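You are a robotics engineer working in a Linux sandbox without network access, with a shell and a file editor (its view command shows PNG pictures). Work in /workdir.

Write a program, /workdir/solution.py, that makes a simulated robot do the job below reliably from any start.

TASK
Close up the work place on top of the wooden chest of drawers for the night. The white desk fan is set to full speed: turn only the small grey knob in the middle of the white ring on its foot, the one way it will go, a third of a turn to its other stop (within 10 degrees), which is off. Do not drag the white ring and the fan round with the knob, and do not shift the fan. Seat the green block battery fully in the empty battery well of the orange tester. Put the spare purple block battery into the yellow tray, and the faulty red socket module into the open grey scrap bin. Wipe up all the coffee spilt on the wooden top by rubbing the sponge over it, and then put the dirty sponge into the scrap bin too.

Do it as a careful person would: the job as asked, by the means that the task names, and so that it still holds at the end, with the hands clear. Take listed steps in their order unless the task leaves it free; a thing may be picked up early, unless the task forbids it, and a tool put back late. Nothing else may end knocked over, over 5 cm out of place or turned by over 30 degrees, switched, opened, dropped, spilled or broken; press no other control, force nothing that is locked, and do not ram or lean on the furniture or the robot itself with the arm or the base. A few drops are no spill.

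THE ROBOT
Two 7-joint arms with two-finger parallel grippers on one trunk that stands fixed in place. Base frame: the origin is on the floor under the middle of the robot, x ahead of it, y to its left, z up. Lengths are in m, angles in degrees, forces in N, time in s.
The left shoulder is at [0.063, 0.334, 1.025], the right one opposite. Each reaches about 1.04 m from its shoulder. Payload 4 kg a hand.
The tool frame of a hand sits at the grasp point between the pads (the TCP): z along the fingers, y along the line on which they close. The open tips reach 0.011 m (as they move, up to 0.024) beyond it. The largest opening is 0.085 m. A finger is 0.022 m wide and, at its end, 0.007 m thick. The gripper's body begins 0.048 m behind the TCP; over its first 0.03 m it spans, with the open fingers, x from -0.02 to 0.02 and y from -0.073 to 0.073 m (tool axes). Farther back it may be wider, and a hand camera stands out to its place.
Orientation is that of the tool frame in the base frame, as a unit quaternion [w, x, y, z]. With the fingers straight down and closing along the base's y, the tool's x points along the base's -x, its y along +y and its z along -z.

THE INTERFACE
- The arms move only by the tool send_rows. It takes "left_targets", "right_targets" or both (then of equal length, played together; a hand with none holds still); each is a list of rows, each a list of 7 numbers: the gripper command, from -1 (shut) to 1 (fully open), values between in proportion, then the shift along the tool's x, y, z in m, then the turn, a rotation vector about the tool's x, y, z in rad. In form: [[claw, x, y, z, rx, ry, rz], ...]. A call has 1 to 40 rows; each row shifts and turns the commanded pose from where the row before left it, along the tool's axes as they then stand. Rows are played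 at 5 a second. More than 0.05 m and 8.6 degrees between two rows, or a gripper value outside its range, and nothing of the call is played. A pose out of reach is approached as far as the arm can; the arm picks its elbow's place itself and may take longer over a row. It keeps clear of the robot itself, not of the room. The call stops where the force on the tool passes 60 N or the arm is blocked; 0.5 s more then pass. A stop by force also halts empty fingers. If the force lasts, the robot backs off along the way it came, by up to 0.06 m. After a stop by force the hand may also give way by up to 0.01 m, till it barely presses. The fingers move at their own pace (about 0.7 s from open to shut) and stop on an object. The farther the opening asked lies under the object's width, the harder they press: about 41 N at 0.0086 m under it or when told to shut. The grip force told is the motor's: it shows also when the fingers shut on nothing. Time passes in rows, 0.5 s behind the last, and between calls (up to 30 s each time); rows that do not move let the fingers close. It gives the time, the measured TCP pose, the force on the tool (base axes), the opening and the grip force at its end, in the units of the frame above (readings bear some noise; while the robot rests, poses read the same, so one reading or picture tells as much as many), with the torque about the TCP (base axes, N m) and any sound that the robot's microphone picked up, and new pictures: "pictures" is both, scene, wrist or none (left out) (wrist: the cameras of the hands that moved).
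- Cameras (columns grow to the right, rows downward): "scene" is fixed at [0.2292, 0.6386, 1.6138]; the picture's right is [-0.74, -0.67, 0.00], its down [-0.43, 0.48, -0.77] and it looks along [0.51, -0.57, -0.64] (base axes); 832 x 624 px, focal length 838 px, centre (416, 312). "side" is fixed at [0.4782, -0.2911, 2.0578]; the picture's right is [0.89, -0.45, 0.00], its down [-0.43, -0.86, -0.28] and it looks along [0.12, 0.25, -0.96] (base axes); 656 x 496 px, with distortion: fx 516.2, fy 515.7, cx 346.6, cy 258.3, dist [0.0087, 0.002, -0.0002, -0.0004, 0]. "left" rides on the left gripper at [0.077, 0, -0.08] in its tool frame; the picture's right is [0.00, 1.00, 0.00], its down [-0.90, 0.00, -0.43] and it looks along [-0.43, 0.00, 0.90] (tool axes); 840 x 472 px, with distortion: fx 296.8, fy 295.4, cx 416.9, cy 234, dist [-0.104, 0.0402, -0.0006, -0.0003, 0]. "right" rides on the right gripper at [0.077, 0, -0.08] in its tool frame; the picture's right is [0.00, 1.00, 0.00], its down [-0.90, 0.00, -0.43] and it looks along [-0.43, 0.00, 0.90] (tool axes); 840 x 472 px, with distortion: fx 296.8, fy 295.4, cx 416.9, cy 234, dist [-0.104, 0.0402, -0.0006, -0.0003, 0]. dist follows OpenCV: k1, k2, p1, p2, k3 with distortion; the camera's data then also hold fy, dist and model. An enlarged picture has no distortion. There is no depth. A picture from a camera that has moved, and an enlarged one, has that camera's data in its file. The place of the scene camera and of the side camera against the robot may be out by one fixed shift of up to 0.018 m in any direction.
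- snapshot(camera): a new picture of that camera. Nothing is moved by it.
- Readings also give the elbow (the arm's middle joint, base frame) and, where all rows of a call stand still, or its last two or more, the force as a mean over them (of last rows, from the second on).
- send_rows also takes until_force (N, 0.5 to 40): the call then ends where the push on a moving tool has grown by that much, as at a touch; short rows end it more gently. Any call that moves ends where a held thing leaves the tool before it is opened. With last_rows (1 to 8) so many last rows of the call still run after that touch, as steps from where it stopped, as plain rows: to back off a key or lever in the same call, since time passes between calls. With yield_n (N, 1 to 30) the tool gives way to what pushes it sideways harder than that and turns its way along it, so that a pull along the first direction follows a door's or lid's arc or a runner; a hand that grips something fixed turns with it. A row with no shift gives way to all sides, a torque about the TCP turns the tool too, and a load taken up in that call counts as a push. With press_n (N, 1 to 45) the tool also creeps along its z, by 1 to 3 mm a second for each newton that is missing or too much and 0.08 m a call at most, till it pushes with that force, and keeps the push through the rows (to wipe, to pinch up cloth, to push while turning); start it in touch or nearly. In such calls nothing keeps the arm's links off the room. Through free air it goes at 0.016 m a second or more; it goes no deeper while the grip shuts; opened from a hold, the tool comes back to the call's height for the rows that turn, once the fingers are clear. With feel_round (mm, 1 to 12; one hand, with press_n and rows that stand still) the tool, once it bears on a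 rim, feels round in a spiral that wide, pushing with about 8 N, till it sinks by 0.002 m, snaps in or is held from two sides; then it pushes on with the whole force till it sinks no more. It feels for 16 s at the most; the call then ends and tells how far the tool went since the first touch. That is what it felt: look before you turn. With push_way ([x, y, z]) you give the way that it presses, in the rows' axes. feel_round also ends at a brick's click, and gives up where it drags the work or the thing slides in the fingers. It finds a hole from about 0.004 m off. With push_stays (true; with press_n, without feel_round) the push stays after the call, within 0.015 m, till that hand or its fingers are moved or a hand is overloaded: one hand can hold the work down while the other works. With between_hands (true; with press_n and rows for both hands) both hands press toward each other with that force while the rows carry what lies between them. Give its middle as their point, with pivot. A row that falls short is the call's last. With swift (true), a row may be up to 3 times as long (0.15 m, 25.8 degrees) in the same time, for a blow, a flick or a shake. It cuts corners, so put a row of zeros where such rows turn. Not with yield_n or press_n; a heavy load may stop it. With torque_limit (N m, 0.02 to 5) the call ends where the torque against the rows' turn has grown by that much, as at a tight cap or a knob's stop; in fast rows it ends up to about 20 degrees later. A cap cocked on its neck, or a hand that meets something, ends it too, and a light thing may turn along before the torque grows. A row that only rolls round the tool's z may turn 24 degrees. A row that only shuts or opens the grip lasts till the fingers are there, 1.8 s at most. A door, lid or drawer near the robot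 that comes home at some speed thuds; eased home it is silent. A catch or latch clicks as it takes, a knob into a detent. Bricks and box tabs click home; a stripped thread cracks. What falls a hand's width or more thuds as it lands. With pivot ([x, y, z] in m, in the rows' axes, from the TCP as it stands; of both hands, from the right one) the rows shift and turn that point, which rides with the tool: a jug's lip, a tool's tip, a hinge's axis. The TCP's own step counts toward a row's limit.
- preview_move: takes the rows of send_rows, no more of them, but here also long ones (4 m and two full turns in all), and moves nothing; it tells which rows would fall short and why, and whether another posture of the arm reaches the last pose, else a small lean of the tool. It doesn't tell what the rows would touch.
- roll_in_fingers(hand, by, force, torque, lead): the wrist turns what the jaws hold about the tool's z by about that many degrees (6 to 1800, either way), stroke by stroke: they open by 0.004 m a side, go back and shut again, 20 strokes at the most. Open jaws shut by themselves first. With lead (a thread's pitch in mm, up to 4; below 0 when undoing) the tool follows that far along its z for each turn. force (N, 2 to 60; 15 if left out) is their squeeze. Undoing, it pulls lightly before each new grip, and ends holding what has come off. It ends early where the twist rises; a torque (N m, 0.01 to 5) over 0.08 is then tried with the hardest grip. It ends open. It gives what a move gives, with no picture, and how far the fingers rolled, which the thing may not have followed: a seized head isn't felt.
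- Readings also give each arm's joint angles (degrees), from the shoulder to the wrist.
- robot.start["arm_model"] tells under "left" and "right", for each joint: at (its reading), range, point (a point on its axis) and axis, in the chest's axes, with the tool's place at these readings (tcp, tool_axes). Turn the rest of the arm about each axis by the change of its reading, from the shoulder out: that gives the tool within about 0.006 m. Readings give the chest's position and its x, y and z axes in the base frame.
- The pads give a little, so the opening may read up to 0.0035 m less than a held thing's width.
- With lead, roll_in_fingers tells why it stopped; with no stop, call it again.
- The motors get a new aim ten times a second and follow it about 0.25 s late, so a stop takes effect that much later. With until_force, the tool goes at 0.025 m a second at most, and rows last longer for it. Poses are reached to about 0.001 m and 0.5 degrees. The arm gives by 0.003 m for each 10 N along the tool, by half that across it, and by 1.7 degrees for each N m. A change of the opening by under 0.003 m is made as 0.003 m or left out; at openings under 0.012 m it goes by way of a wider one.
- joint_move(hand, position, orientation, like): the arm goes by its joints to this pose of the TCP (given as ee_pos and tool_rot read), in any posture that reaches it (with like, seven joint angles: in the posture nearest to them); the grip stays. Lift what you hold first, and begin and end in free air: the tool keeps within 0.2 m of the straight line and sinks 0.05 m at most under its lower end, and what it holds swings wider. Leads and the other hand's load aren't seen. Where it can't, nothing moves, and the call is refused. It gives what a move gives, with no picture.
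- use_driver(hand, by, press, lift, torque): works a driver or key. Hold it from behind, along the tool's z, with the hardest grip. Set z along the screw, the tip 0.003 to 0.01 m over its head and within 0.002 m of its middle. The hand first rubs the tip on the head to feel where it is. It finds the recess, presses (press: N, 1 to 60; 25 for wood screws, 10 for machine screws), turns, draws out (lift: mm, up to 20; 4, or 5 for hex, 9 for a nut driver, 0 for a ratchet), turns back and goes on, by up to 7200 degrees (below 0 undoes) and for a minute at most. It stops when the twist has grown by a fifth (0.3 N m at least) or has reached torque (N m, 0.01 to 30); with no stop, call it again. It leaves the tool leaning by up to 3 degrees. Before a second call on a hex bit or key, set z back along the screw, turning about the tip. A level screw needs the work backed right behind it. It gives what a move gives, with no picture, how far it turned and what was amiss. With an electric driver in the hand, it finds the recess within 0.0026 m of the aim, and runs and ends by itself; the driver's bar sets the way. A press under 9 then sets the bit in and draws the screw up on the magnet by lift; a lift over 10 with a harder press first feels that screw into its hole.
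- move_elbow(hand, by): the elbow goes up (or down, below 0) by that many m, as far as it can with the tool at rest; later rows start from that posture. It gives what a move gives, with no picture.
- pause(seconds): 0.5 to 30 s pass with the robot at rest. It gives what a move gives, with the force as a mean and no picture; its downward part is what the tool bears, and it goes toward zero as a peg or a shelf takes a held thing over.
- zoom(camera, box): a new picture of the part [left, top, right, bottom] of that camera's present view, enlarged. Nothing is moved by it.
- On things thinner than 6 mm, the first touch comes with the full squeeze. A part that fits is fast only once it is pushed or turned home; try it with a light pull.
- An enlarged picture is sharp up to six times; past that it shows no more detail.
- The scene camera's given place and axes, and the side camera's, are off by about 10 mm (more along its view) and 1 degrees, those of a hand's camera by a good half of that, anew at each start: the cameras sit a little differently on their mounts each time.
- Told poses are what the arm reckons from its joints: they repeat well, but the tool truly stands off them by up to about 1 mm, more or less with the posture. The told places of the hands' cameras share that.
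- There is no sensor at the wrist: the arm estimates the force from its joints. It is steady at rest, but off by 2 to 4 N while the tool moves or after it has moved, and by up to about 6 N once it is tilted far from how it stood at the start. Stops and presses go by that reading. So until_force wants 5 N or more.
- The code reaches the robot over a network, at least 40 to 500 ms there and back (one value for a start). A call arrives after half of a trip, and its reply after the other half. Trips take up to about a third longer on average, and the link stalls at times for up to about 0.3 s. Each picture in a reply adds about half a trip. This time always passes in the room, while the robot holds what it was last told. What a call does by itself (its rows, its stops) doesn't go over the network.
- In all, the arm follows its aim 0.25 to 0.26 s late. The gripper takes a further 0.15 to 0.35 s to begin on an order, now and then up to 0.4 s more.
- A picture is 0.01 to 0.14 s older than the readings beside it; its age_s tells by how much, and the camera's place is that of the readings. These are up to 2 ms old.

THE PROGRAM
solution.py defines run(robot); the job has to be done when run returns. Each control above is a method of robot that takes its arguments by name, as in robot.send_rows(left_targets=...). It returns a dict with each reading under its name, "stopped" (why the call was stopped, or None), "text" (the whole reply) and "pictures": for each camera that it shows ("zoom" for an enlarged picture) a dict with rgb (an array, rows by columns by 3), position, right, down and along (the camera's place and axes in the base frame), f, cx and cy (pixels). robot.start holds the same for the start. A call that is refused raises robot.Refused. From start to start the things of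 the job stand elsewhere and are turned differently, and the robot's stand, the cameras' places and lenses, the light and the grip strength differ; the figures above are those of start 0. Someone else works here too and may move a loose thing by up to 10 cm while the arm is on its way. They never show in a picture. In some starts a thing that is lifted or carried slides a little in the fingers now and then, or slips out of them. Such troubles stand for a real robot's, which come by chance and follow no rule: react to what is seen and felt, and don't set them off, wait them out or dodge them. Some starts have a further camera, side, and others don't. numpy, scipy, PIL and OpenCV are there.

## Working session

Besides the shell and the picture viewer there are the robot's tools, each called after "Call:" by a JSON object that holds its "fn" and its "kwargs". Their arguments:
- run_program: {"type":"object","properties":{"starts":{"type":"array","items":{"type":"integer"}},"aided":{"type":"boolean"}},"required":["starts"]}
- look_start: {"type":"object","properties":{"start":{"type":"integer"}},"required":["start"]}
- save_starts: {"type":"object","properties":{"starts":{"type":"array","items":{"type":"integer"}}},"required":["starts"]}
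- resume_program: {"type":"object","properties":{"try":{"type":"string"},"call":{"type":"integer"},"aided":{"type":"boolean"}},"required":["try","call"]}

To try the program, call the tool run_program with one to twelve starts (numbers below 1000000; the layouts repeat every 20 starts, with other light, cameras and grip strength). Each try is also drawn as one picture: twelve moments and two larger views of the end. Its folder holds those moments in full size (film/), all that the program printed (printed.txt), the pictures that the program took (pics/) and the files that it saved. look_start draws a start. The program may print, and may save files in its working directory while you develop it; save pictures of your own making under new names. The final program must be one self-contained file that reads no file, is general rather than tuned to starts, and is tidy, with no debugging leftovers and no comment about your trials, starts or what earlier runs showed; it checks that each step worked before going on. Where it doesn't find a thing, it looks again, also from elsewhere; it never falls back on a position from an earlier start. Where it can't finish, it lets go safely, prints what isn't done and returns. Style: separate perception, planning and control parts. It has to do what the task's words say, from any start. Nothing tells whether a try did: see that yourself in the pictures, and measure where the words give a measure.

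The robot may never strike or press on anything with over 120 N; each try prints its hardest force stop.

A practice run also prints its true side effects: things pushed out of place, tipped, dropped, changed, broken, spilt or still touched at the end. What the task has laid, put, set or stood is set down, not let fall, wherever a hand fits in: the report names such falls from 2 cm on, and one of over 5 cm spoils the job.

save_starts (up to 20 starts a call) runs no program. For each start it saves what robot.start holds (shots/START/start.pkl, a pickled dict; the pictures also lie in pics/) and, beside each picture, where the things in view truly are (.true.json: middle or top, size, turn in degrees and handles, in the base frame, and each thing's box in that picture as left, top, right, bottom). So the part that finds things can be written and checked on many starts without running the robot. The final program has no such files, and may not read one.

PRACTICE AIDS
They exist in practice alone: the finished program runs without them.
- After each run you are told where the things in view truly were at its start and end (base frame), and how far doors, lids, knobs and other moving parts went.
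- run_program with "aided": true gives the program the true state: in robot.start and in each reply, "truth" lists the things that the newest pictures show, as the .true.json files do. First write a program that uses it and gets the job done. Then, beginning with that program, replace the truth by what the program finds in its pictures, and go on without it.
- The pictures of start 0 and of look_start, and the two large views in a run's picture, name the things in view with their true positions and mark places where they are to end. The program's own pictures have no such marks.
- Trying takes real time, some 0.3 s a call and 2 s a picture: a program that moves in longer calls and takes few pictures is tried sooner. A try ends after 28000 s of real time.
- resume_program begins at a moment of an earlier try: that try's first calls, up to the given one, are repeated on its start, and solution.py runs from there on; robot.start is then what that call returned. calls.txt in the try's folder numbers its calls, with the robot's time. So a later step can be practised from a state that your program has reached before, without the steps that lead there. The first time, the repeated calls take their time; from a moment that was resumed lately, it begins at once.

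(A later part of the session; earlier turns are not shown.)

```bash
cd /workdir; cat src/b1_views.py
```

```text
# ======================================================================================
# Perception
# ======================================================================================

TABLE_GUESS = 0.84
SEARCH_AREA = (0.46, 1.12), (-0.68, 0.68)
WOOD = np.array([190.0, 155.0, 110.0])


def pose_of(reading, side):
    w, x, y, z = reading[side + '_tool_rot']
    return frame(reading[side + '_ee_pos'], Rotation.from_quat([x, y, z, w]).as_matrix())


def camera_axes(picture):
    axes = np.column_stack([picture['right'], picture['down'], picture['along']])
    return Rotation.from_matrix(axes).as_matrix()


class Mount:
    """Where a hand camera sits in its tool frame: as told, and as calibrated."""

    def __init__(self, start, side):
        picture = start['pictures'][side]
        self.told = inverse(pose_of(start, side)) @ frame(picture['position'], camera_axes(picture))
        self.pose = self.told


class View:
    """A picture of a hand camera, with its geometry and its colours balanced on the wood."""

    def __init__(self, picture, position, mount, hidden, gains=None):
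        """hidden lists convex bodies, in the tool frame, that stand in the camera's way."""
        self.rgb, self.mount = np.ascontiguousarray(picture['rgb']), mount
        self.tool = frame(position, camera_axes(picture) @ mount.told[:3, :3].T)
        self.focal = np.array([picture['f'], picture.get('fy', picture['f'])])
        self.centre = np.array([picture['cx'], picture['cy']])
        self.dist = np.array(picture.get('dist', np.zeros(5)), float)
        self.open = self._unhidden(hidden)
        self.gains = self._balance() if gains is None else gains
        self.colour = cv2.GaussianBlur(self.rgb.astype(np.float32), (0, 0), 0.6) * self.gains
        self.hue, self.sat, self.val = cv2.split(cv2.cvtColor(self.colour / 255, cv2.COLOR_RGB2HSV))

    @property
    def camera(self):
        return self.tool @ self.mount.pose

    @property
    def eye(self):
        return self.camera[:3, 3]

    def flat(self, points):
        """Points on the camera's unit image plane."""
        local = carry(inverse(self.camera), points)
        return local[..., :2] / np.maximum(local[..., 2:], 1e-3)

    def pixels(self, points):
        flat = np.clip(self.flat(points), -30, 30)
        x, y = flat[..., 0], flat[..., 1]
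        k1, k2, p1, p2, k3 = self.dist
        r2 = np.minimum(x * x + y * y, 4.0)
        scale = 1 + r2 * (k1 + r2 * (k2 + r2 * k3))
        bent = np.stack([x * scale + 2 * p1 * x * y + p2 * (r2 + 2 * x * x),
                         y * scale + 2 * p2 * x * y + p1 * (r2 + 2 * y * y)], -1)
        return bent * self.focal + self.centre

    def unbend(self, pixels):
        """Pixels on the camera's unit image plane."""
        bent = ((np.asarray(pixels, float) - self.centre) / self.focal).reshape(-1, 1, 2)
        return cv2.undistortPointsIter(bent, np.eye(3), self.dist, None, None, (3, 20, 1e-7))[:, 0]

    def onto(self, pixels, height):
        """Where the rays through pixels meet a level plane."""
        return meet_level(self.camera, self.unbend(pixels), height)

    def sample(self, image, points):
        at = self.pixels(points).astype(np.float32)
        rows = at.reshape(-1, at.shape[-2], 2)
        values = cv2.remap(image, rows[..., 0], rows[..., 1], cv2.INTER_LINEAR)
        return values.reshape(at.shape[:-1] + image.shape[2:])

    def shows(self, points):
        return self.sample(self.open, points) == 255

    def region(self, points, margin=0.0):
        """The pixels that the hull of some points covers, widened by a margin."""
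        mask = np.zeros(self.open.shape, np.uint8)
        depths = carry(inverse(self.camera), points)[:, 2]
        if (depths > 0.02).sum() > 2:
            hull = cv2.convexHull(self.flat(points[depths > 0.02]).astype(np.float32))[:, 0]
            rim = np.linspace(hull, np.roll(hull, 1, axis=0), 5).reshape(-1, 1, 2)
            rim = (rim + margin / max(depths.mean(), 0.05) * circle(1.0, 0.0, 12)[:, :2]).reshape(-1, 2)
            outline = self.pixels(carry(self.camera, np.column_stack([rim, np.ones(len(rim))])))
            cv2.fillConvexPoly(mask, cv2.convexHull(np.clip(outline, -9000, 9000).astype(np.int32)), 1)
        return mask > 0

    def without(self, hulls, margin=0.003):
        """The same view with some convex bodies blanked out."""
        view = copy.copy(self)
        view.open = self.open.copy()
        for points in hulls:
            view.open[self.region(points, margin)] = 0
        return view

    def _unhidden(self, hidden):
        """255 where neither the picture's border nor the hand is in the way."""
        mask = np.zeros(self.rgb.shape[:2], np.uint8)
        mask[2:-2, 2:-2] = 255
        for part in hidden:
            between = np.linspace(part[:, None], part[None, :], 6).reshape(-1, 3)
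            outline = np.clip(self.pixels(carry(self.tool, between)), -5000, 5000)
            cv2.fillConvexPoly(mask, cv2.convexHull(outline.astype(np.int32)), 0)
        return mask

    def _balance(self):
        points = level_grid(TABLE_GUESS, 0.008)
        rgb = self.sample(self.rgb, points)[self.shows(points)].astype(np.float32)
        red, green, blue = rgb.T
        wood = (red > 1.03 * green) & (red < 1.55 * green) & (green > 1.1 * blue) & (green < 2 * blue)
        if wood.sum() < 30:
            return np.ones(3, np.float32)
        return (WOOD / np.median(rgb[wood], axis=0)).astype(np.float32)


def hand_outline(opening):
    """Convex parts that cover what the camera sees of its own hand, in the tool frame."""
    half, tip = opening / 2, fingertip(opening)
    pad = box_corners((-0.0125, half - 0.0015, tip - 0.04), (0.0125, half + 0.009, tip + 0.001))
    back = box_corners((-0.012, half + 0.006, tip - 0.03), (0.012, half + 0.016, tip - 0.01))
    knuckle = box_corners((-0.019, half + 0.002, tip - 0.056), (0.019, half + 0.031, tip - 0.044))
    root = box_corners((-0.02, 0.0, -0.08), (0.021, 0.062, -0.06))
    finger = [np.vstack([pad, back]), np.vstack([back, knuckle]), np.vstack([knuckle, root])]
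    return finger + [part * (1, -1, 1) for part in finger]


def meet_level(camera, flat, height):
    rays = np.column_stack([flat, np.ones(len(flat))]) @ camera[:3, :3].T
    return camera[:3, 3] + rays * (height - camera[2, 3]) / np.minimum(rays[:, 2:], -1e-3)


def level_grid(height, step, area=SEARCH_AREA):
    xs, ys = (np.arange(low, high, step) for low, high in area)
    return np.stack(np.meshgrid(xs, ys, [height], indexing='ij'), -1)[:, :, 0]


def disc(radius):
    return cv2.getStructuringElement(cv2.MORPH_ELLIPSE, (2 * radius + 1,) * 2)


# ---- Hand-eye calibration on the grain of the wood ----

GRAIN_STEP = 0.001


def grain_map(view, grid):
    """The table's fine texture as seen from above, and where the view gives it sharply."""
    grey = np.log(view.sample(cv2.cvtColor(view.colour, cv2.COLOR_RGB2GRAY), grid) + 10)
    grain = cv2.GaussianBlur(grey, (0, 0), 0.9) - cv2.GaussianBlur(grey, (0, 0), 6)
    on_table = view.sample((is_wood(view) | is_coffee(view)).astype(np.float32), grid)
    usable = view.shows(grid) & (length(grid - view.eye) < 0.56)
    usable = cv2.erode(usable.astype(np.uint8), np.ones((31, 31)))
    return grain, usable & (cv2.blur(on_table, (29, 29)) > 0.93)


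def match_grain(first, second, half=14, reach=20):
    """Pairs of map cells that show the same patch of wood."""
    (grain, usable), (other, other_usable) = first, second
    both = np.zeros_like(usable)
    inner = (slice(half + reach + 1, -half - reach - 1),) * 2
    both[inner] = (usable & other_usable)[inner]
    spots = cv2.goodFeaturesToTrack(np.clip(grain, -0.08, 0.08), 160, 0.02, 12, mask=both, blockSize=13)
    pairs = []
    for column, row in ([] if spots is None else spots[:, 0].astype(int)):
        def cut(image, size):
            return image[row - size:row + size + 1, column - size:column + size + 1]
        score = cv2.matchTemplate(cut(other, half + reach), cut(grain, half), cv2.TM_CCOEFF_NORMED)
        i, j = np.unravel_index(score.argmax(), score.shape)
        if score[i, j] < 0.65 or min(i, j) < 1 or max(i, j) >= 2 * reach:
            continue
        s = score[i - 1:i + 2, j - 1:j + 2]
        mixed = (s[2, 2] + s[0, 0] - s[0, 2] - s[2, 0]) / 4
        curve = [[s[2, 1] + s[0, 1] - 2 * s[1, 1], mixed], [mixed, s[1, 2] + s[1, 0] - 2 * s[1, 1]]]
        peak = -np.linalg.pinv(curve) @ [(s[2, 1] - s[0, 1]) / 2, (s[1, 2] - s[1, 0]) / 2]
        if np.abs(peak).max() < 1:
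            pairs.append([(row, column), (row + i - reach + peak[0], column + j - reach + peak[1])])
    return np.array(pairs).reshape(-1, 2, 2)


def calibrate(views):
    """Corrects the mounts so that all views agree on the wood; gives the table's height."""
    grid = level_grid(TABLE_GUESS, GRAIN_STEP)
    maps = [grain_map(view, grid) for view in views]
    matches = []
    for pair in itertools.combinations(range(len(views)), 2):
        cells = match_grain(maps[pair[0]], maps[pair[1]])
        if len(cells) > 5:
            points = grid[0, 0] + GRAIN_STEP * np.pad(cells, ((0, 0), (0, 0), (0, 1)))
            matches.append([(k, views[k].flat(points[:, n])) for n, k in enumerate(pair)])
    if len(matches) < 4:
        raise Trouble('the cameras could not be calibrated on the wood')
    mounts = list(dict.fromkeys(view.mount for view in views))
    spread = np.concatenate([[0.003]] + [[0.005] * 3 + [0.015] * 3] * len(mounts)
                            + [[0.0004] * 3 + [0.001] * 3] * len(views))

    def unpack(x):
        steps = (x * spread)[1:].reshape(-1, 6)
        steps = frame(steps[:, :3], Rotation.from_rotvec(steps[:, 3:]).as_matrix())
        return (TABLE_GUESS + x[0] * spread[0],
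                {mount: mount.told @ step for mount, step in zip(mounts, steps)}, steps[len(mounts):])

    def gaps(x):
        height, poses, errors = unpack(x)
        cameras = [view.tool @ error @ poses[view.mount] for view, error in zip(views, errors)]
        return np.vstack([(meet_level(cameras[i], a, height) - meet_level(cameras[j], b, height))[:, :2]
                          * 0.6 / (cameras[i][2, 3] + cameras[j][2, 3] - 2 * height)
                          for (i, a), (j, b) in matches])

    x = np.zeros(len(spread))
    for scale in (0.008, 0.003, 0.0012, 0.0006, 0.0004):
        weights = 1 / (1 + (length(gaps(x))[:, None] / scale) ** 2) / 0.0004
        x = least_squares(lambda x: np.append(gaps(x) * weights, x), x, max_nfev=3).x
    height, poses, _ = unpack(x)
    for mount in mounts:
        mount.pose = poses[mount]
    return height


# ---- Colours ----

def hue_in(view, low, high):
    return (view.hue - low) % 360 < (high - low) % 360


def is_wood(view):
    least = np.clip(0.62 - 0.6 * view.val, 0.12, 0.32)
    return hue_in(view, 22, 55) & (view.sat > least) & (view.sat < 0.6)


def is_coffee(view):
    return hue_in(view, 14, 38) & (view.sat > 0.6) & (view.val < 0.62)


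def is_orange(view):
    return hue_in(view, 16, 32) & (view.sat > 0.6)


def is_yellow(view):
    return hue_in(view, 41, 64) & (view.sat > 0.66)


def is_red(view):
    return hue_in(view, -25, 19) & (view.sat > 0.3)


def is_green(view):
    return hue_in(view, 70, 185) & (view.sat > 0.22)


def is_blue_green(view):
    return hue_in(view, 108, 185) & (view.sat > 0.2)


def is_purple(view):
    return hue_in(view, 245, 358) & (view.sat > 0.18) & (view.sat < 0.62 + (view.hue < 330))


def is_black(view):
    return (view.sat < 0.4) & (view.val < 0.45)


def is_white(view):
    return (view.sat < 0.24) & (view.val > 0.45)


def is_grey(view):
    wall = hue_in(view, 80, 150) & (view.sat > 0.11) & (view.val > 0.33)
    return (view.sat < 0.3) & (view.val < 0.75) & ~wall
```

```bash
cd /workdir; cat src/b2_things.py
```

```text
# ---- Silhouettes and models ----

BEARINGS = direction(np.arange(48) * 7.5)[:, :2]


def slab(low, high, rounding=0.0):
    """Outline points of a box whose upright edges are rounded."""
    inset = np.array([rounding, rounding, 0.0])
    corners = box_corners(low + inset, high - inset)
    outward = heading(np.sign(corners - corners.mean(axis=0)))
    return (corners[:, None] + rounding * direction(outward[:, None] + (-45, -15, 15, 45))).reshape(-1, 3)


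def line(start, end):
    """An edge of a model, as three short pieces of eight points each."""
    return np.linspace(start, end, 28)[2:-2].reshape(3, 8, 3)


def rectangle(low, high, height):
    corners = box_corners((*low, height), (*high, height))[[0, 2, 6, 4]]
    return np.vstack([line(a, b) for a, b in zip(corners, np.roll(corners, -1, axis=0))])


def ring(radius, height):
    return circle(radius, height, 128).reshape(16, 8, 3)


@dataclass(frozen=True, eq=False)
class Kind:
    """What a thing looks like. Its frame lies in the middle of its bounding box."""
    name: str
    size: tuple
    colour: object
    outline: np.ndarray
    tolerance: float = 0.003


def with_label(colour):
    """A battery's colour together with its white print and its dark faces."""
    def mask(view):
        coloured = cv2.morphologyEx(colour(view).astype(np.uint8), cv2.MORPH_OPEN, np.ones((3, 3)))
        apart = cv2.distanceTransform(1 - coloured, cv2.DIST_L2, 3) * (view.eye[2] - TABLE_GUESS) / view.focal[0]
        shaded = (view.val < 0.22) | (view.val < 0.45) & ~hue_in(view, 12, 60)
        return colour(view) | (apart < 0.013) & (view.sat < 0.22) | (apart < 0.024) & shaded
    return mask


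BATTERY_SIZE = (0.048, 0.026, 0.017)
BATTERY_BODY = slab((-0.0215, -0.013, -0.0085), (0.024, 0.013, 0.0085), 0.0015)
BATTERY_EDGES = np.vstack([rectangle((-0.021, -0.0127), (0.0237, 0.0127), 0.0083),
                           line((-0.0103, -0.012, 0.0085), (-0.0103, 0.012, 0.0085))])
GREEN = Kind('green battery', BATTERY_SIZE, with_label(is_blue_green), BATTERY_BODY)
PURPLE = Kind('purple battery', BATTERY_SIZE, with_label(is_purple), BATTERY_BODY)
MODULE = Kind('red module', (0.045, 0.022, 0.019), is_red,
              slab((-0.0225, -0.011, -0.0095), (0.0225, 0.011, 0.007), 0.003))
SPONGE = Kind('sponge', (0.09, 0.06, 0.032), is_green,
              slab((-0.0463, -0.0315, 0.009), (0.0463, 0.0315, 0.016), 0.008), 0.004)
TRAY = Kind('tray', (0.12, 0.09, 0.016), is_yellow,
            slab((-0.06, -0.045, -0.008), (0.06, 0.045, 0.008), 0.008), 0.004)
TESTER = Kind('tester', (0.13, 0.096, 0.035), is_orange,
              slab((-0.065, -0.048, -0.0175), (0.065, 0.048, 0.0175), 0.005), 0.004)
BIN = Kind('scrap bin', (0.15, 0.235, 0.125), is_grey,
           np.vstack([slab((-0.075, -0.1175, 0.06), (0.075, 0.1175, 0.0625), 0.002),
                      slab((-0.069, -0.111, -0.06), (0.069, 0.111, 0.0), 0.004)]), 0.008)
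LOOSE = (SPONGE, MODULE, PURPLE, GREEN)
TRAY_FLOOR, BIN_FLOOR, WELL_FLOOR = 0.003, 0.003, 0.02
BIN_RIM = rectangle((-0.074, -0.1165), (0.074, 0.1165), 0.0625)[:9]
WELL = frame((-0.031, 0.025, 0.011))
WELL_RIM = rectangle((-0.0567, 0.0103), (-0.0053, 0.0397), 0.0175)
PANEL_RIM = rectangle((-0.0586, -0.0424), (0.0604, 0.0066), 0.0178)
KNOB_RADIUS, KNOB_HEIGHT, FOOT_RADIUS, KNOB_TO_FOOT = 0.016, 0.036, 0.1, 0.055
KNOB_EDGES = np.vstack([ring(0.017, 0.0), ring(KNOB_RADIUS, 0.011),
                        rectangle((-0.0155, -0.0045), (0.0155, 0.0045), 0.0235)])


@dataclass
class Silhouette:
    """How far a blob reaches along each bearing, where it may go on, and where it plainly does."""
    view: View
    reach: np.ndarray
    cut: np.ndarray
    overlong: np.ndarray

    def misfit(self, points):
        gap = (self.view.flat(points) @ BEARINGS.T).max(axis=0) - self.reach
        distance = length(points.mean(axis=0) - self.view.eye)
        depth = (points.mean(axis=0) - self.view.eye) @ self.view.camera[:3, 2]
        return np.where(self.cut, 0.3 * np.minimum(gap, 0), gap) * depth * depth / distance


def silhouette(view, mask, points, margin, known):
    """The blob of a colour mask where a thing is expected; known tells where the mask counts."""
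    expected = view.region(points)
    shown = (known & (view.open > 0)).astype(np.uint8)
    usable = shown & view.region(points, margin)
    blob = cv2.morphologyEx(usable & mask, cv2.MORPH_OPEN, np.ones((2, 2), np.uint8), anchor=(0, 0))
    blob = np.roll(blob, (1, 1), (0, 1))
    count, labels, stats, _ = cv2.connectedComponentsWithStats(blob)
    inside = np.bincount(labels[expected], minlength=count)
    keep = (inside > 0.4 * stats[:, cv2.CC_STAT_AREA]) & (inside > 0.02 * inside[1:].sum())
    keep[0] = False
    if inside[keep].sum() < max(25, 0.2 * expected.sum()):
        return None
    contours, _ = cv2.findContours(keep[labels].astype(np.uint8), cv2.RETR_EXTERNAL, cv2.CHAIN_APPROX_NONE)
    rim = np.vstack(contours)[:, 0]
    along = view.unbend(rim) @ BEARINGS.T
    pixel = 1 / view.focal[0]
    reach = along.max(axis=0)
    cut, hidden = (along[cv2.erode(area, np.ones((5, 5)))[rim[:, 1], rim[:, 0]] == 0].max(axis=0, initial=-np.inf)
                   > reach - 0.7 * pixel for area in (usable, shown))
    return Silhouette(view, reach + 0.35 * pixel, cut, cut & ~hidden)


def fit(outline, shapes, place):
    """The pose place(x) that fits an outline to its silhouettes best, and the misfit left."""
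    def misfit(x):
        points = carry(place(x), outline)
        return np.concatenate([shape.misfit(points) for shape in shapes])

    found = least_squares(misfit, np.zeros(3), x_scale=0.01, loss='soft_l1', f_scale=0.0008, max_nfev=25)
    whole, overlong = sum((~shape.cut).sum() for shape in shapes), sum(shape.overlong.sum() for shape in shapes)
    left = np.minimum(np.abs(found.fun), 0.012).sum() + 0.006 * overlong
    return place(found.x), left / (whole + overlong) if whole >= 16 else np.inf


def sliding(pose):
    """Poses that a thing can take by sliding and turning on a level top."""
    return lambda x: frame(pose[:3, 3] + (x[0], x[1], 0), spin(Z, 1500 * x[2]) @ pose[:3, :3])


def snap(views, pieces, place, span):
    """The pose place(x), with x within a span, that lays a model's edges on colour steps.

    Also gives how well they fit, from 0 to 1.
    """
    trials = np.array(list(itertools.product(np.linspace(-1, 1, 21), repeat=3)))
    centre, span, quality = np.zeros(3), np.array(span), 0.0
    for _ in range(2):
        points = carry(place(centre), pieces)
        middle = points.mean(axis=1)
        moves = np.array([carry(place(centre + step), pieces.mean(axis=1)) - middle for step in np.diag(span)])
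        score, count = np.zeros(len(trials)), 0
        for view in views:
            normal = np.cross(points[:, -1] - points[:, 0], middle - view.eye)
            normal /= length(normal)[:, None]
            slopes = np.einsum('kpi,pi->pk', moves, normal)
            offsets = np.linspace(-1, 1, 81) * max(np.abs(slopes).sum(axis=1).max(), 0.003)
            across = points[:, :, None] + offsets[:, None] * normal[:, None, None]
            shown = view.shows(across).all(axis=1)
            profile = np.log(view.sample(view.colour, across) + 25).mean(axis=1)
            steps = length(gaussian_filter1d(profile, 1.5, axis=1, order=1)) * minimum_filter1d(shown, 7)
            steps /= steps.max(axis=1, keepdims=True) + 0.008
            for step, slope in zip(steps[shown[:, 40]], slopes[shown[:, 40]]):
                score += np.sqrt(np.interp(trials @ slope, offsets, step))
                count += 1
        if count < len(pieces) / 3:
            return place(centre), 0.0
        centre, span = centre + trials[score.argmax()] * span, span / 5
        quality = (score.max() / count) ** 2
    return place(centre), quality


@dataclass
class Table:
    height: float
    low: np.ndarray
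    high: np.ndarray

    def grid(self, above, step):
        return level_grid(self.height + above, step, list(zip(self.low - 0.01, self.high + 0.01)))

    def holds(self, points, margin=0.0):
        return ((points[..., :2] > self.low + margin) & (points[..., :2] < self.high - margin)).all(axis=-1)

    def seen_in(self, view):
        """The pixels that have the table's top behind them."""
        top = box_corners((*self.low, 0), (*self.high, 0))[[0, 2, 6, 4]] + self.height * Z
        rim = np.concatenate([np.linspace(a, b, 60) for a, b in zip(top, np.roll(top, -1, axis=0))])
        flat = view.flat(rim)
        ahead = np.column_stack([flat / np.maximum(1, length(flat) / 3)[:, None], np.ones(len(rim))])
        mask = np.zeros(view.open.shape, np.uint8)
        return cv2.fillPoly(mask, [view.pixels(carry(view.camera, ahead)).astype(np.int32)], 1) > 0


def votes(views, masks, grid):
    """For each grid point, the share of the views on it in which it has a colour."""
    seen = [view.shows(grid) for view in views]
    hits = sum(shown * view.sample(mask.astype(np.float32), grid) for view, mask, shown in zip(views, masks, seen))
    return (hits / np.maximum(sum(seen), 1)).astype(np.float32)


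def peaks(score, grid, least, apart, count=3):
    score, found = score.copy(), []
    while len(found) < count and score.max() > least:
        found.append(grid[np.unravel_index(score.argmax(), score.shape)])
        score[length(grid - found[-1]) < apart] = 0
    return found


def find_table(views, height):
    grid = level_grid(height, 0.003)
    wood = votes(views, [is_wood(view) | is_coffee(view) for view in views], grid) > 0.78
    wood = cv2.morphologyEx(wood.astype(np.uint8), cv2.MORPH_OPEN, disc(2))
    _, labels, stats, _ = cv2.connectedComponentsWithStats(wood)
    if len(stats) < 2:
        raise Trouble('the wooden top was not found')
    top = labels == 1 + stats[1:, cv2.CC_STAT_AREA].argmax()
    front = np.argmax(top.sum(1) > 0.7 * top.sum(1).max())
    rows, columns = (np.flatnonzero(line > 0.1 * line.max()) for line in (top.sum(1), top.sum(0)))
    return Table(height, grid[front, columns[0], :2], grid[rows[-1], columns[-1], :2])


def refine(kind, sights, poses, margins=(0.01, 0.008, 0.005)):
    """Fits a thing from the best of some guesses to (view, mask, known) triples.

    Gives its pose and the misfit.
    """
    hull = np.vstack([carry(pose, kind.outline) for pose in poses])
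    best = poses[0], np.inf
    for margin in margins:
        shapes = [silhouette(view, mask, hull, margin, known) for view, mask, known in sights]
        shapes = [shape for shape in shapes if shape]
        if not shapes:
            return best[0], np.inf
        best = min((fit(kind.outline, shapes, sliding(pose)) for pose in poses), key=lambda result: result[1])
        poses, hull = [best[0]], carry(best[0], kind.outline)
    return best


def resting(kind, spot, level, rotation):
    """The pose of a thing that lies on a level with its coloured part over a spot."""
    rise = np.abs(rotation[2]) @ kind.size / 2
    middle = rotation @ kind.outline.mean(axis=0)
    return frame((spot[0] - middle[0], spot[1] - middle[1], level + rise), rotation)


def closest(views, point, count):
    """The views that show a point largest."""
    showing = [view for view in views if view.shows(point[None])[0]]
    return sorted(showing, key=lambda view: length(view.eye - point) / view.focal[0])[:count]


def marked_end(pose, views, mask, patch):
    """Turns a pose half round if a mark lies at its other end."""
    def share(candidate):
        points = carry(candidate, patch)[:, None]
        return votes(views, [mask(view) for view in views], points).mean()
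    return max(pose, turned(pose, 180.0), key=share)


def sharpen(kind, pose, views):
    """Sets a thing on its edges where that matters; gives its pose and how well they fit."""
    views = closest(views, pose[:3, 3], 3) or views
    if kind is TESTER:
        return snap(views, np.vstack([WELL_RIM, PANEL_RIM]), sliding(pose), (0.003, 0.003, 0.002))
    if kind is BIN:
        return snap(views, BIN_RIM, sliding(pose), (0.01, 0.01, 0.003))
    if kind.size is BATTERY_SIZE and pose[2, 2] > 0.9:
        return snap(views, BATTERY_EDGES, sliding(pose), (0.003, 0.003, 0.004))
    return pose, 1.0


def tell_ends(kind, pose, views):
    """Turns a thing half round if its two ends have been mixed up."""
    near = closest(views, pose[:3, 3], 3) or views
    if kind is TESTER:
        return marked_end(pose, near, is_black, box_corners((-0.05, -0.035, 0.0175), (0.05, -0.03, 0.0175)))
    if kind is BIN:
        return max(pose, turned(pose, 180.0), key=lambda end: sharpen(kind, end, views)[1])
    if kind.size is BATTERY_SIZE and pose[2, 2] > 0.9:
        body = pose @ frame((0.00125, 0, 0))
        band = slab((-0.02, -0.009, 0.0085), (-0.014, 0.009, 0.0085), 0.002)
        return marked_end(body, near, lambda view: view.val * (1 - view.sat), band) @ frame((-0.00125, 0, 0))
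    return pose


def levels_under(spot, table, others):
    """The heights at which a small thing may rest at a spot."""
    floors = {TRAY: [TRAY_FLOOR], BIN: [BIN_FLOOR], TESTER: [WELL_FLOOR, TESTER.size[2]]}
    levels = [level for kind in floors if kind in others and within(others[kind], kind.size, spot[None], 0.01)[0]
              for level in floors[kind]]
    return table.height + np.array([0.0] + levels)


def in_front(view, spot, others):
    """The hulls of those things that may hide a spot from a view."""
    hulls = [hull_of(pose, kind.size) for kind, pose in others.items() if not within(pose, kind.size, spot[None])[0]]
    away = (spot - view.eye)[:2]
    return [hull for hull in hulls if ((hull - spot)[:, :2] @ away).min() < 0]


def sights_of(kind, views, table, others):
    """Each view with its mask of a thing's colour and the part in which that mask counts."""
    if kind is GREEN and SPONGE in others:
        views = [view.without([hull_of(others[SPONGE], SPONGE.size)]) for view in views]
    known = [table.seen_in(view) | (kind is BIN) for view in views]
    return [(view, kind.colour(view) & where, where) for view, where in zip(views, known)]


def unblocked(sights, spot, others):
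    return [(view.without(in_front(view, spot, others)), mask, known) for view, mask, known in sights]


def locate(kind, views, table, others, tumbled=False):
    """Finds a thing on the top; others holds the poses of the other things."""
    sights = sights_of(kind, views, table, others)
    grid = table.grid(kind.size[2] / 2 + kind.outline[:, 2].mean(), 0.003)
    span = np.sqrt(kind.size[0] * kind.size[1])
    score = votes([sight[0] for sight in sights], [sight[1] for sight in sights], grid)
    spots = peaks(cv2.GaussianBlur(score, (0, 0), span / 4 / 0.003), grid, 0.25, span)
    faces = [np.eye(3)] + ([spin(X, 90.0), spin(Y, 90.0)] if tumbled and kind in LOOSE else [])
    results = []
    for spot in spots:
        clear = unblocked(sights, spot, others)
        for face, level in itertools.product(faces, levels_under(spot, table, others if kind in LOOSE else {})):
            guesses = [resting(kind, spot, level, spin(Z, yaw) @ face) for yaw in (0, 45, 90, 135)]
            pose, misfit = refine(kind, clear, guesses)
            results.append((pose, misfit + 0.0004 * (face is not faces[0])))
    pose, misfit = min(results, key=lambda result: result[1], default=(None, np.inf))
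    return sharpen(kind, tell_ends(kind, pose, views), views)[0] if misfit < kind.tolerance else None


def relocate(kind, views, table, others, pose):
    """The pose of a thing that still lies about as expected, or else None."""
    sights = unblocked(sights_of(kind, views, table, others), pose[:3, 3], others)
    found, misfit = refine(kind, sights, [pose], (0.008, 0.005))
    say('   relocate', kind.name, round(misfit * 1000, 1), delta(found, pose))
    if misfit > kind.tolerance or differ(found, pose, 0.012, 15.0):
        return None
    return sharpen(kind, tell_ends(kind, found, views) if kind is GREEN else pose if kind is BIN else found, views)[0]


def lies_in_bin(kind, view, pose):
    """Whether a view shows a thing's colour low down in the bin."""
    half = np.array(BIN.size) / 2
    opening, bottom = (view.region(carry(pose, box_corners((*-half[:2], low), (*half[:2], high))))
                       for low, high in ((half[2], half[2]), (-half[2], 0.0)))
    coloured = (is_red(view) if kind is MODULE else hue_in(view, 45, 160)) & (view.sat > 0.4) & (view.val > 0.1)
    pixels = cv2.erode((opening & bottom & coloured & (view.open > 0)).astype(np.uint8), np.ones((3, 3))).sum()
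    area = pixels * (length(pose[:3, 3] - half[2] * Z - view.eye) / view.focal[0]) ** 2
    say('   in bin', kind.name, round(area / (kind.size[1] * kind.size[2]), 2))
    return area > 0.25 * kind.size[1] * kind.size[2]


def slid(held, moves):
    """A held thing's pose after it has slid along x and z and turned between the pads."""
    pad = frame(0.012 * Z)
    return pad @ frame(moves * (1, 0, 1), spin(Y, 1500 * moves[..., 1])) @ inverse(pad) @ held


def find_held(kind, before, view, held):
    """A thing's pose in the tool frame, by matching its face against a view from when it was taken."""
    inside = [(0.004 - side / 2, side / 2 - 0.002) for side in kind.size[:2]]
    face = level_grid(np.sign((before.tool @ held)[2, 2]) * kind.size[2] / 2, 0.0006, inside)

    def patterns(source, moves):
        points = carry(source.tool @ slid(held, moves), face.reshape(-1, 3))
        grey = np.log(source.sample(source.colour, points).mean(axis=-1) + 10).reshape(-1, *face.shape[:2])
        fine = (grey - gaussian_filter(grey, (0, 4, 4))).reshape(len(moves), -1)
        return fine / (length(fine)[:, None] + 1e-9)

    best, steps = np.zeros(3), np.array(list(itertools.product(range(-4, 5), repeat=3)))
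    reference = patterns(before, best[None])[0]
    unmoved = patterns(view, best[None])[0] @ reference
    for scale in (0.0025, 0.0012, 0.0005, 0.0002):
        moves = best + scale * steps
        alike = patterns(view, moves) @ reference - 5 * length(moves)
        best = moves[alike.argmax()]
    say('   find_held', best * (1000, 1500, 1000), round(unmoved, 2), round(alike.max(), 2))
    return slid(held, best) if alike.max() > max(unmoved + 0.05, 0.4) else held


# ---- The fan, the coffee and what else is in the way ----

def fit_knob(views, place):
    """The knob's frame, with x along its fin, from a guess of its place."""
    views = closest(views, place, 2)
    pose, quality = max((snap(views, KNOB_EDGES, sliding(upright(*place, yaw)), (0.005, 0.005, 0.008))
                         for yaw in range(0, 180, 20)), key=lambda result: result[1])
    return pose if quality > 0.2 else None


def find_fan(views, table):
    """The fan's frame: under its knob, with x from the knob to the middle of the foot."""
    grid = table.grid(KNOB_HEIGHT + 0.01, 0.003)
    dull = [view.sat < 0.24 for view in views]
    share = votes(views, dull, grid)
    light = votes(views, [view.val * mask for view, mask in zip(views, dull)], grid)
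    around = cv2.erode(cv2.blur(light, (3, 3)), disc(11) & ~np.pad(disc(10), 1))
    score = (around - cv2.blur(light, (5, 5))) * (cv2.erode(share, disc(9)) > 0.7)
    for spot in peaks(score, grid, 0.04, 0.05):
        knob = fit_knob(views, np.append(spot[:2], table.height + KNOB_HEIGHT))
        if knob is None:
            continue
        under = np.append(knob[:2, 3], table.height)
        ways = np.arange(0.0, 360.0, 1.0)
        rims = under + KNOB_TO_FOOT * direction(ways)[:, None] + 0.008 * Z
        white = [is_white(view) for view in views]
        inside, outside = (votes(views, white, rims + circle(FOOT_RADIUS + margin, 0.0, 60)).mean(axis=1)
                           for margin in (-0.005, 0.005))
        return frame(under, spin(Z, ways[gaussian_filter1d(inside - outside, 3, mode='wrap').argmax()]))
    return None


def fan_hulls(fan):
    """The fan's foot and its head, as convex bodies."""
    foot = [circle(FOOT_RADIUS, 0.0) + KNOB_TO_FOOT * X, circle(0.04, 0.06), circle(0.03, 0.15) + 0.09 * X]
    head = [circle(radius, depth) @ spin(Y, -90.0) + 0.265 * Z for radius, depth in ((0.14, -0.01), (0.14, 0.08), (0.07, 0.2))]
    return [carry(fan, np.vstack(part)) for part in (foot, head)]


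def cover(cells, height):
    """The smallest upright box around some points on the table: its frame and its size."""
    (x, y), (long, wide), yaw = cv2.minAreaRect(cells[:, :2].astype(np.float32))
    return upright(x, y, cells[0, 2] + height / 2, yaw), (long + 0.004, wide + 0.004, height)


def blobs(mask, grid, least_area):
    count, labels = cv2.connectedComponents(mask.astype(np.uint8))
    cell = length(grid[1, 0] - grid[0, 0]) ** 2
    return [cells for cells in (grid[labels == k] for k in range(1, count)) if len(cells) * cell > least_area]


def find_clutter(views, table, hulls):
    """Boxes over the large flat things on the top that the job leaves alone."""
    grid = table.grid(0.0, 0.003)
    views = [view.without(hulls, 0.008) for view in views]
    covered = votes(views, [~(is_wood(view) | is_coffee(view)) for view in views], grid) > 0.85
    covered = cv2.morphologyEx((covered & table.holds(grid, 0.012)).astype(np.uint8), cv2.MORPH_OPEN, disc(2))
    return [cover(cells, 0.022) for cells in blobs(covered, grid, 0.006)]


def find_tray_contents(views, tray):
    """Boxes over what already lies in the tray."""
    grid = carry(tray, level_grid(-0.004, 0.001, ((-0.05, 0.05), (-0.036, 0.036))))
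    views = closest(views, tray[:3, 3], 3)
    other = votes(views, [(view.sat < 0.62) for view in views], grid) > 0.6
    other = cv2.morphologyEx(other.astype(np.uint8), cv2.MORPH_CLOSE, disc(3))
    return [cover(cells - 0.002 * Z, 0.006) for cells in blobs(other, grid, 2e-5)]


def find_coffee(views, table, hulls):
    """The points of the top that are wet with coffee, and those that no view shows."""
    grid = table.grid(0.0, 0.002)
    wet, seen = 0, 0
    for view in views:
        weight = view.without(hulls).shows(grid) / length(grid - view.eye) ** 4
        wet, seen = wet + weight * view.sample(is_coffee(view).astype(np.float32), grid), seen + weight
    patches = blobs((wet > 0.5 * seen) & table.holds(grid, 0.004), grid, 1.5e-5)
    return patches, grid[seen == 0]
```

```bash
cd /workdir; cat src/c_planning.py | sed -n 1,330p
```

```text
# ======================================================================================
# Planning
# ======================================================================================

SIDES = ('right', 'left')
BIN_INSIDE = np.array([0.067, 0.097])
FINGER_ROOM, RELEASE_ROOM = 0.02, 0.011
HOVER = 0.07
CAMERA = np.array([0.077, 0.0, -0.08])
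REGRASP_COST = 0.018


@dataclass
class Solid:
    """A box or an upright cylinder that the hand keeps a margin from."""
    pose: np.ndarray
    size: tuple
    margin: float
    cylinder: bool = False
    rounding: float = 0.0

    def distance(self, points):
        local = np.abs((points - self.pose[:3, 3].astype(np.float32)) @ self.pose[:3, :3].astype(np.float32))
        half = np.array(self.size, np.float32) / 2 - self.rounding
        if self.cylinder:
            beyond = [np.hypot(local[..., 0], local[..., 1]) - half[0], local[..., 2] - half[2]]
        else:
            beyond = [local[..., k] - half[k] for k in range(3)]
        outside = np.sqrt(sum(np.maximum(part, 0) ** 2 for part in beyond))
        return outside + np.minimum(np.max(beyond, axis=0), 0) - self.rounding - self.margin


def walls(pose, size, thickness, margin):
    long, wide, high = size
    return [Solid(pose @ frame(sign * (size[k] - thickness[k]) / 2 * axis), wall, margin)
            for k, (axis, wall) in enumerate([(X, (thickness[0], wide, high)), (Y, (long, thickness[1], high))])
            for sign in (-1, 1)]


@dataclass
class Scene:
    """What is known of the work place."""
    table: Table
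    fan: np.ndarray = None
    poses: dict = field(default_factory=dict)
    clutter: list = field(default_factory=list)
    tray_contents: list = field(default_factory=list)
    coffee: np.ndarray = field(default_factory=lambda: np.zeros((0, 3)))

    def others(self, kind):
        return {other: pose for other, pose in self.poses.items() if other is not kind}

    def hulls(self):
        things = [hull_of(pose, kind.size) for kind, pose in self.poses.items()]
        return things + ([] if self.fan is None else fan_hulls(self.fan))

    def solids(self, without=()):
        table, middle = self.table, (self.table.low + self.table.high) / 2
        depth, width = table.high - table.low
        solids = [Solid(upright(table.high[0] + 0.1, middle[1], 1.0), (0.2, 3.0, 2.0), 0.0)]
        solids += [Solid(upright(middle[0], middle[1] + side * (width / 2 + 0.1), 1.0), (depth, 0.2, 2.0), 0.0)
                   for side in (-1, 1)]
        if 'table' not in without:
            solids.append(Solid(upright(*middle, table.height - 0.3), (depth + 0.02, width, 0.6), 0.001))
        solids += [Solid(pose, size, 0.003) for pose, size in self.clutter]
        if self.fan is not None and 'fan' not in without:
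            solids += self.fan_solids()
        for kind, pose in self.poses.items():
            if kind in without:
                continue
            if kind is BIN:
                solids += walls(pose, kind.size, (0.005, 0.016), 0.004)
            elif kind is TRAY:
                solids += walls(pose, kind.size, (0.003, 0.003), 0.002)
                solids.append(Solid(pose @ frame((0, 0, -0.007)), (0.12, 0.09, 0.002), 0.0))
                solids += [Solid(place, size, 0.001) for place, size in self.tray_contents]
            elif kind is TESTER:
                solids.append(Solid(pose, kind.size, 0.002, rounding=0.003))
                solids.append(Solid(pose @ frame((0, -0.018, 0.02)), (0.11, 0.03, 0.014), 0.003))
                solids.append(Solid(pose @ frame((0.012, 0.022, 0.02)), (0.018, 0.018, 0.012), 0.002))
            else:
                solids.append(Solid(pose, kind.size, 0.002))
        return solids

    def fan_solids(self):
        def part(offset, diameter, height, margin, level=False, rounding=0.0):
            pose = self.fan @ frame(offset, spin(Y, 90.0 * level))
            return Solid(pose, (diameter, diameter, height), margin, True, rounding)
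        return [part((KNOB_TO_FOOT, 0, 0.011), 2 * FOOT_RADIUS, 0.022, 0.002, rounding=0.008),
                part((0, 0, 0.03), 0.076, 0.06, 0.003),
                part((0.09, 0, 0.12), 0.06, 0.24, 0.005),
                part((0.033, 0, 0.265), 0.274, 0.1, 0.01, True, 0.04),
                part((0.13, 0, 0.265), 0.13, 0.14, 0.01, True, 0.02)]


def hand_spheres(opening):
    """The hand and wrist as spheres in the tool frame: x, y, z and radius."""
    half, tip = 500 * opening, 1000 * fingertip(opening)
    link = np.linspace((half + 26, tip - 49), (61, -62 - 0.66 * half), 4)
    finger = [((-7.5, 0, 7.5), [half + 3.5], tip - np.arange(3.5, 38, 6.5), 3.6),
              ((-4, 4), [half + 7], tip - np.arange(14, 40, 8), 7),
              ((-11, 0, 11), [half + 10], (tip - 46, tip - 58), 8),
              ((-6, 6), [half + 18], [tip - 44], 8)] + [((-7, 7), [y], [z], 8) for y, z in link]
    groups = finger + [(xs, -np.array(ys), zs, radius) for xs, ys, zs, radius in finger] + [
        ([0], (-36, -12, 12, 36), (-68, -88), 21), ((-20, 20), (-19, 19), [-108], 12), ((-26, 26), [0], [-108], 12),
        ([0], [0], (-125, -150, -180, -210), 40), ([0], [0], (-245, -280, -315), 50),
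        ([-49], (-12, 0, 12), (-91, -103, -116), 8),
        ((72, 91), (-15, 0, 15), (-91, -109), 9), ([52], [0], [-116], 16),
        ((45, 63), (-30, 0, 30), [-153], 17)]
    return np.array([(*centre, radius) for *axes, radius in groups for centre in itertools.product(*axes)]) / 1000


def box_spheres(pose, size):
    radius = min(size) / 4
    axes = [np.linspace(radius - side / 2, side / 2 - radius, int(np.ceil(side / radius / 1.8))) for side in size]
    centres = carry(pose, list(itertools.product(*axes)))
    return np.column_stack([centres, np.full(len(centres), radius)])


def clearance(poses, spheres, solids, most=0.03):
    """For each pose, the least room between some spheres and the solids' margins."""
    least = np.full(len(poses), most)
    radii = spheres[:, 3].astype(np.float32)
    for first in range(0, len(poses), 400):
        centres = carry(poses[first:first + 400], spheres[:, :3]).astype(np.float32)
        middle = (centres.max(axis=0) + centres.min(axis=0)) / 2
        spread = length(centres.max(axis=0) - middle) + radii
        for solid in solids:
            near = solid.distance(middle) - spread < most
            if near.any():
                room = (solid.distance(centres[:, near]) - radii[near]).min(axis=1)
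                least[first:first + 400] = np.minimum(least[first:first + 400], room)
    return least


def joint_angles(side, poses):
    """The joint angles that give tool poses with the elbow at its highest."""
    elbow = elbow_offset(side, poses)
    upper, fore = elbow / UPPER_ARM, wrist_offset(side, poses) - elbow
    fore = fore / length(fore)[..., None]
    azimuth = heading(wrist_offset(side, poses))
    across = direction(azimuth + 90)
    wrist = np.stack([np.cross(across, fore), across, fore], -2) @ poses[..., :3, :3]
    sign = 1 if side == 'right' else -1
    return np.stack([sign * azimuth,
                     np.degrees(np.arctan2((upper * direction(azimuth)).sum(-1), upper[..., 2])),
                     np.zeros_like(azimuth),
                     np.degrees(np.arccos(np.clip((upper * fore).sum(-1), -1, 1))),
                     -sign * heading(wrist[..., 2]),
                     np.degrees(np.arccos(np.clip(wrist[..., 2, 2], -1, 1))),
                     sign * heading(wrist[..., 2, :])], -1)


def strain(side, poses):
    """The cost of holding tool poses: infinite where the arm cannot or should not."""
    joints, span = joint_angles(side, poses), length(wrist_offset(side, poses))
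    shoulder, roll, bend, twist = joints[..., 1], np.abs(joints[..., 4]), joints[..., 5], np.abs(joints[..., 6])
    wound = np.abs(winding(side, poses) - 180)
    possible = ((span < REACH) & (span > 0.3) & (shoulder > 9) & (bend < 108) & (roll < 105)
                & (twist < 158) & (wound < 160))
    cost = (0.1 * np.maximum(span - 0.7, 0) + 1e-4 * np.maximum(np.maximum(twist, wound) - 135, 0)
            + 1e-4 * np.maximum(roll - 60, 0) + 2e-4 * np.maximum(25 - bend, 0))
    return np.where(possible, cost, np.inf)


def tightness(room):
    return np.where(room < 0, np.inf, 0.8 * np.maximum(0.006 - room, 0))


# ---- Ways through the air ----

def within_reach(side, poses):
    """Draws poses toward the shoulder, at their height, as far as the arm's reach asks."""
    wrist = wrist_offset(side, poses)
    excess = length(wrist[..., :2]) - np.sqrt(np.maximum(REACH ** 2 - wrist[..., 2] ** 2, 0))
    return shifted(poses, -np.maximum(excess, 0)[..., None] * direction(heading(wrist)))


def chain(side, waypoints, step, turn):
    return np.vstack([within_reach(side, interpolate(side, a, b, step, turn))
                      for a, b in zip(waypoints, waypoints[1:])])


def route(side, start, end, spheres, solids, beyond=-np.inf):
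    """Waypoints from start to end that keep clear of the solids, as low and short as may be.

    The hand would rather stay beyond an x, so that what it holds stays over the top.
    """
    def raised(pose, height, front=np.inf):
        offset = max(height - pose[2, 3], 0) * Z + min(front - pose[0, 3], 0) * X
        return within_reach(side, shifted(pose, offset))

    def price(waypoints):
        path = chain(side, waypoints, 0.012, 4.0)
        room = clearance(path, spheres, solids)
        if room.min() < needed:
            return np.inf
        awkward = np.mean(~np.isfinite(strain(side, path)) | (path[:, 0, 3] < beyond))
        return length(np.diff(path[:, :3, 3], axis=0)).sum() + np.maximum(0.022 - room, 0).sum() * 4 + 0.3 * awkward

    needed = min(0.004, clearance(np.array([start, end]), spheres, solids).min() - 0.0005)
    low = min(start[2, 3], end[2, 3])
    options = [[start, end]] + [[start, raised(start, low + rise, front), raised(end, low + rise, front), end]
                                for rise in (0.03, 0.06, 0.1, 0.15) for front in (np.inf, 0.62)]
    random = np.random.default_rng(0)
    for _ in range(8):
        prices = [price(waypoints) for waypoints in options]
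        if min(prices) < np.inf:
            return options[int(np.argmin(prices))]
        options = [[start] + [within_reach(side, shifted(pose, random.uniform((-0.18, -0.15, 0), (0.03, 0.15, 0.2))))
                              for pose in (start, end)] + [end] for _ in range(15)]
    raise Trouble('no clear way for the hand')


def vantage(side, points, scene, now, spheres, sees, away_from, beyond):
    """A tool pose from which the hand's camera shows many of some points.

    sees tells which points of the tool frame the camera shows. Gives the cost, the pose and
    which of the points it shows, or None.
    """
    target = (points.min(axis=0) + points.max(axis=0)) / 2
    azimuth = heading(target - SHOULDER[side])
    yaw, lean, slant, way, far = np.array(list(itertools.product(
        range(40, 321, 35), (0, 20, 40), (0.1, 0.4, 0.8), range(0, 360, 45), (0.22, 0.3)))).T
    eyes = target + far[:, None] * (Z + slant[:, None] * direction(way))
    poses = tool_pose(eyes, azimuth + yaw, lean, azimuth) @ frame(-CAMERA)
    cost = (strain(side, poses) + 0.006 * slant ** 2 + 0.02 * far + 0.02 * (poses[:, 0, 3] < beyond)
            + 0.01 * length(poses[:, :3, 3] - now[:3, 3]) + 3e-5 * np.abs(winding(side, poses) - winding(side, now)))
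    for other in away_from:
        cost += 0.4 * np.maximum(0.1 - length(eyes - other), 0)
    shown = sees(carry(inverse(poses), points))
    best = np.argsort(cost - 0.06 * shown.mean(axis=1))[:200]
    solids = scene.solids()
    best = best[np.isfinite(cost[best]) & (clearance(poses[best], spheres, solids) > 0.015)]
    lines = np.linspace(eyes[best, None], points + 0.008 * Z, 30)[8:].astype(np.float32)
    for solid in solids:
        shown[best] &= solid.distance(lines).min(axis=0) > 0
    best = best[shown[best].any(axis=1)]
    cost -= 0.06 * shown.mean(axis=1)
    return min(((cost[k], poses[k], shown[k]) for k in best), key=lambda option: option[0], default=None)


# ---- Taking things and letting them go ----

@dataclass
class Grasp:
    """A way to hold a thing: its pose in the tool frame, and its width between the pads."""
    held: np.ndarray
    width: float
    cost: float
    side: str = None
    skew: float = 0.0
    room: float = FINGER_ROOM

    def tool(self, pose):
        """Where the hand takes a thing; closing turns the thing by the skew."""
        return turned(pose, self.skew) @ inverse(self.held)


@dataclass
class Release:
    """Where the hand lets go, and where it comes from and goes back to."""
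    pose: np.ndarray
    entry: np.ndarray
    cost: float
    fall: float = 0.0


@dataclass
class Transfer:
    grasp: Grasp
    release: Release
    goal: object

    @property
    def cost(self):
        return self.grasp.cost + self.release.cost


def grip_opening(kind, width):
    """The opening at which a thing of some width is held."""
    return 0.72 * width if kind is SPONGE else width


def grasps_of(kind, pose, gaps=(0.004,), pitches=(0, 15, 30, 45, 60), shares=(0, 0.5, 1)):
    """Grasps on a resting thing; the fingertips stay a gap above its underside."""
    size, up = np.array(kind.size), np.abs(pose[2, :3]).argmax()
    pad = np.array(list(itertools.product(np.arange(-0.01, 0.011, 0.002), [0], -np.arange(0.001, 0.036, 0.002))))
    grasps = []
    for closing, along in itertools.permutations(set(range(3)) - {up}):
        width, slack = size[closing], size[along] / 2 - 0.009
        if width > 0.065:
            continue
        tip = fingertip(grip_opening(kind, width))
        for sign, gap, pitch, share in itertools.product(
                (-1, 1), gaps, {s * p for p in pitches for s in (-1, 1)},
                {s * p for p in shares for s in (-1, 1)} if slack > 0.008 else [0]):
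            across = sign * pose[:3, closing]
            rotation = np.column_stack([np.cross(across, -Z), across, -Z]) @ spin(Y, pitch)
            rise = gap + 0.011 * abs(rotation[2, 0]) - 0.006 * rotation[2, 2] - size[up] / 2
            point = pose[:3, 3] + share * slack * pose[:3, along] + rise * Z
            held = inverse(frame(point - (tip - 0.006) * rotation[:, 2], rotation)) @ pose
            touching = (np.abs(carry(inverse(held), pad + tip * Z)) < size / 2).all(axis=1).sum() * 4e-6
            deepest = carry(held, box_corners(-size / 2, size / 2))[:, 2].min()
            if touching > 0.9e-4 and deepest > -0.04 and rotation[2, 0] > -0.55:
                cost = (0.005 * (pitch / 60) ** 2 + 0.003 * abs(share) + 0.008 * (width > size[along])
                        + 0.006 * max(-rotation[2, 0], 0))
                grasps.append(Grasp(held, width, cost + 20 * max(2.4e-4 - touching, 0),
                                    room=0.014 if kind is SPONGE else FINGER_ROOM))
    return sorted(grasps, key=lambda grasp: grasp.cost)


def working_spheres(kind, width, room):
    """The hand opened some room wider than a thing, and its tips once they have closed on it."""
    closed = hand_spheres(grip_opening(kind, width))
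    return np.vstack([hand_spheres(min(width + room, FULL_OPENING)), closed[closed[:, 2] > closed[:, 2].max() - 0.008]])


def take_costs(side, kind, poses, grasps, solids):
    """The cost of each grasp (columns) on a thing at each of some poses (rows)."""
    tools = poses[:, None] @ inverse(np.array([grasp.held for grasp in grasps]))
    flat = tools.reshape(-1, 4, 4)
    cost = np.maximum(strain(side, flat), strain(side, backed(flat, 0.03))).reshape(tools.shape[:2])
    cost[~np.isfinite(strain(side, within_reach(side, backed(flat, HOVER)))).reshape(cost.shape)] = np.inf
    widths = np.array([grasp.width for grasp in grasps])
    for width in set(widths):
        spheres = working_spheres(kind, width, grasps[0].room)
        for back in (0.0, 0.015, 0.035, HOVER):
```

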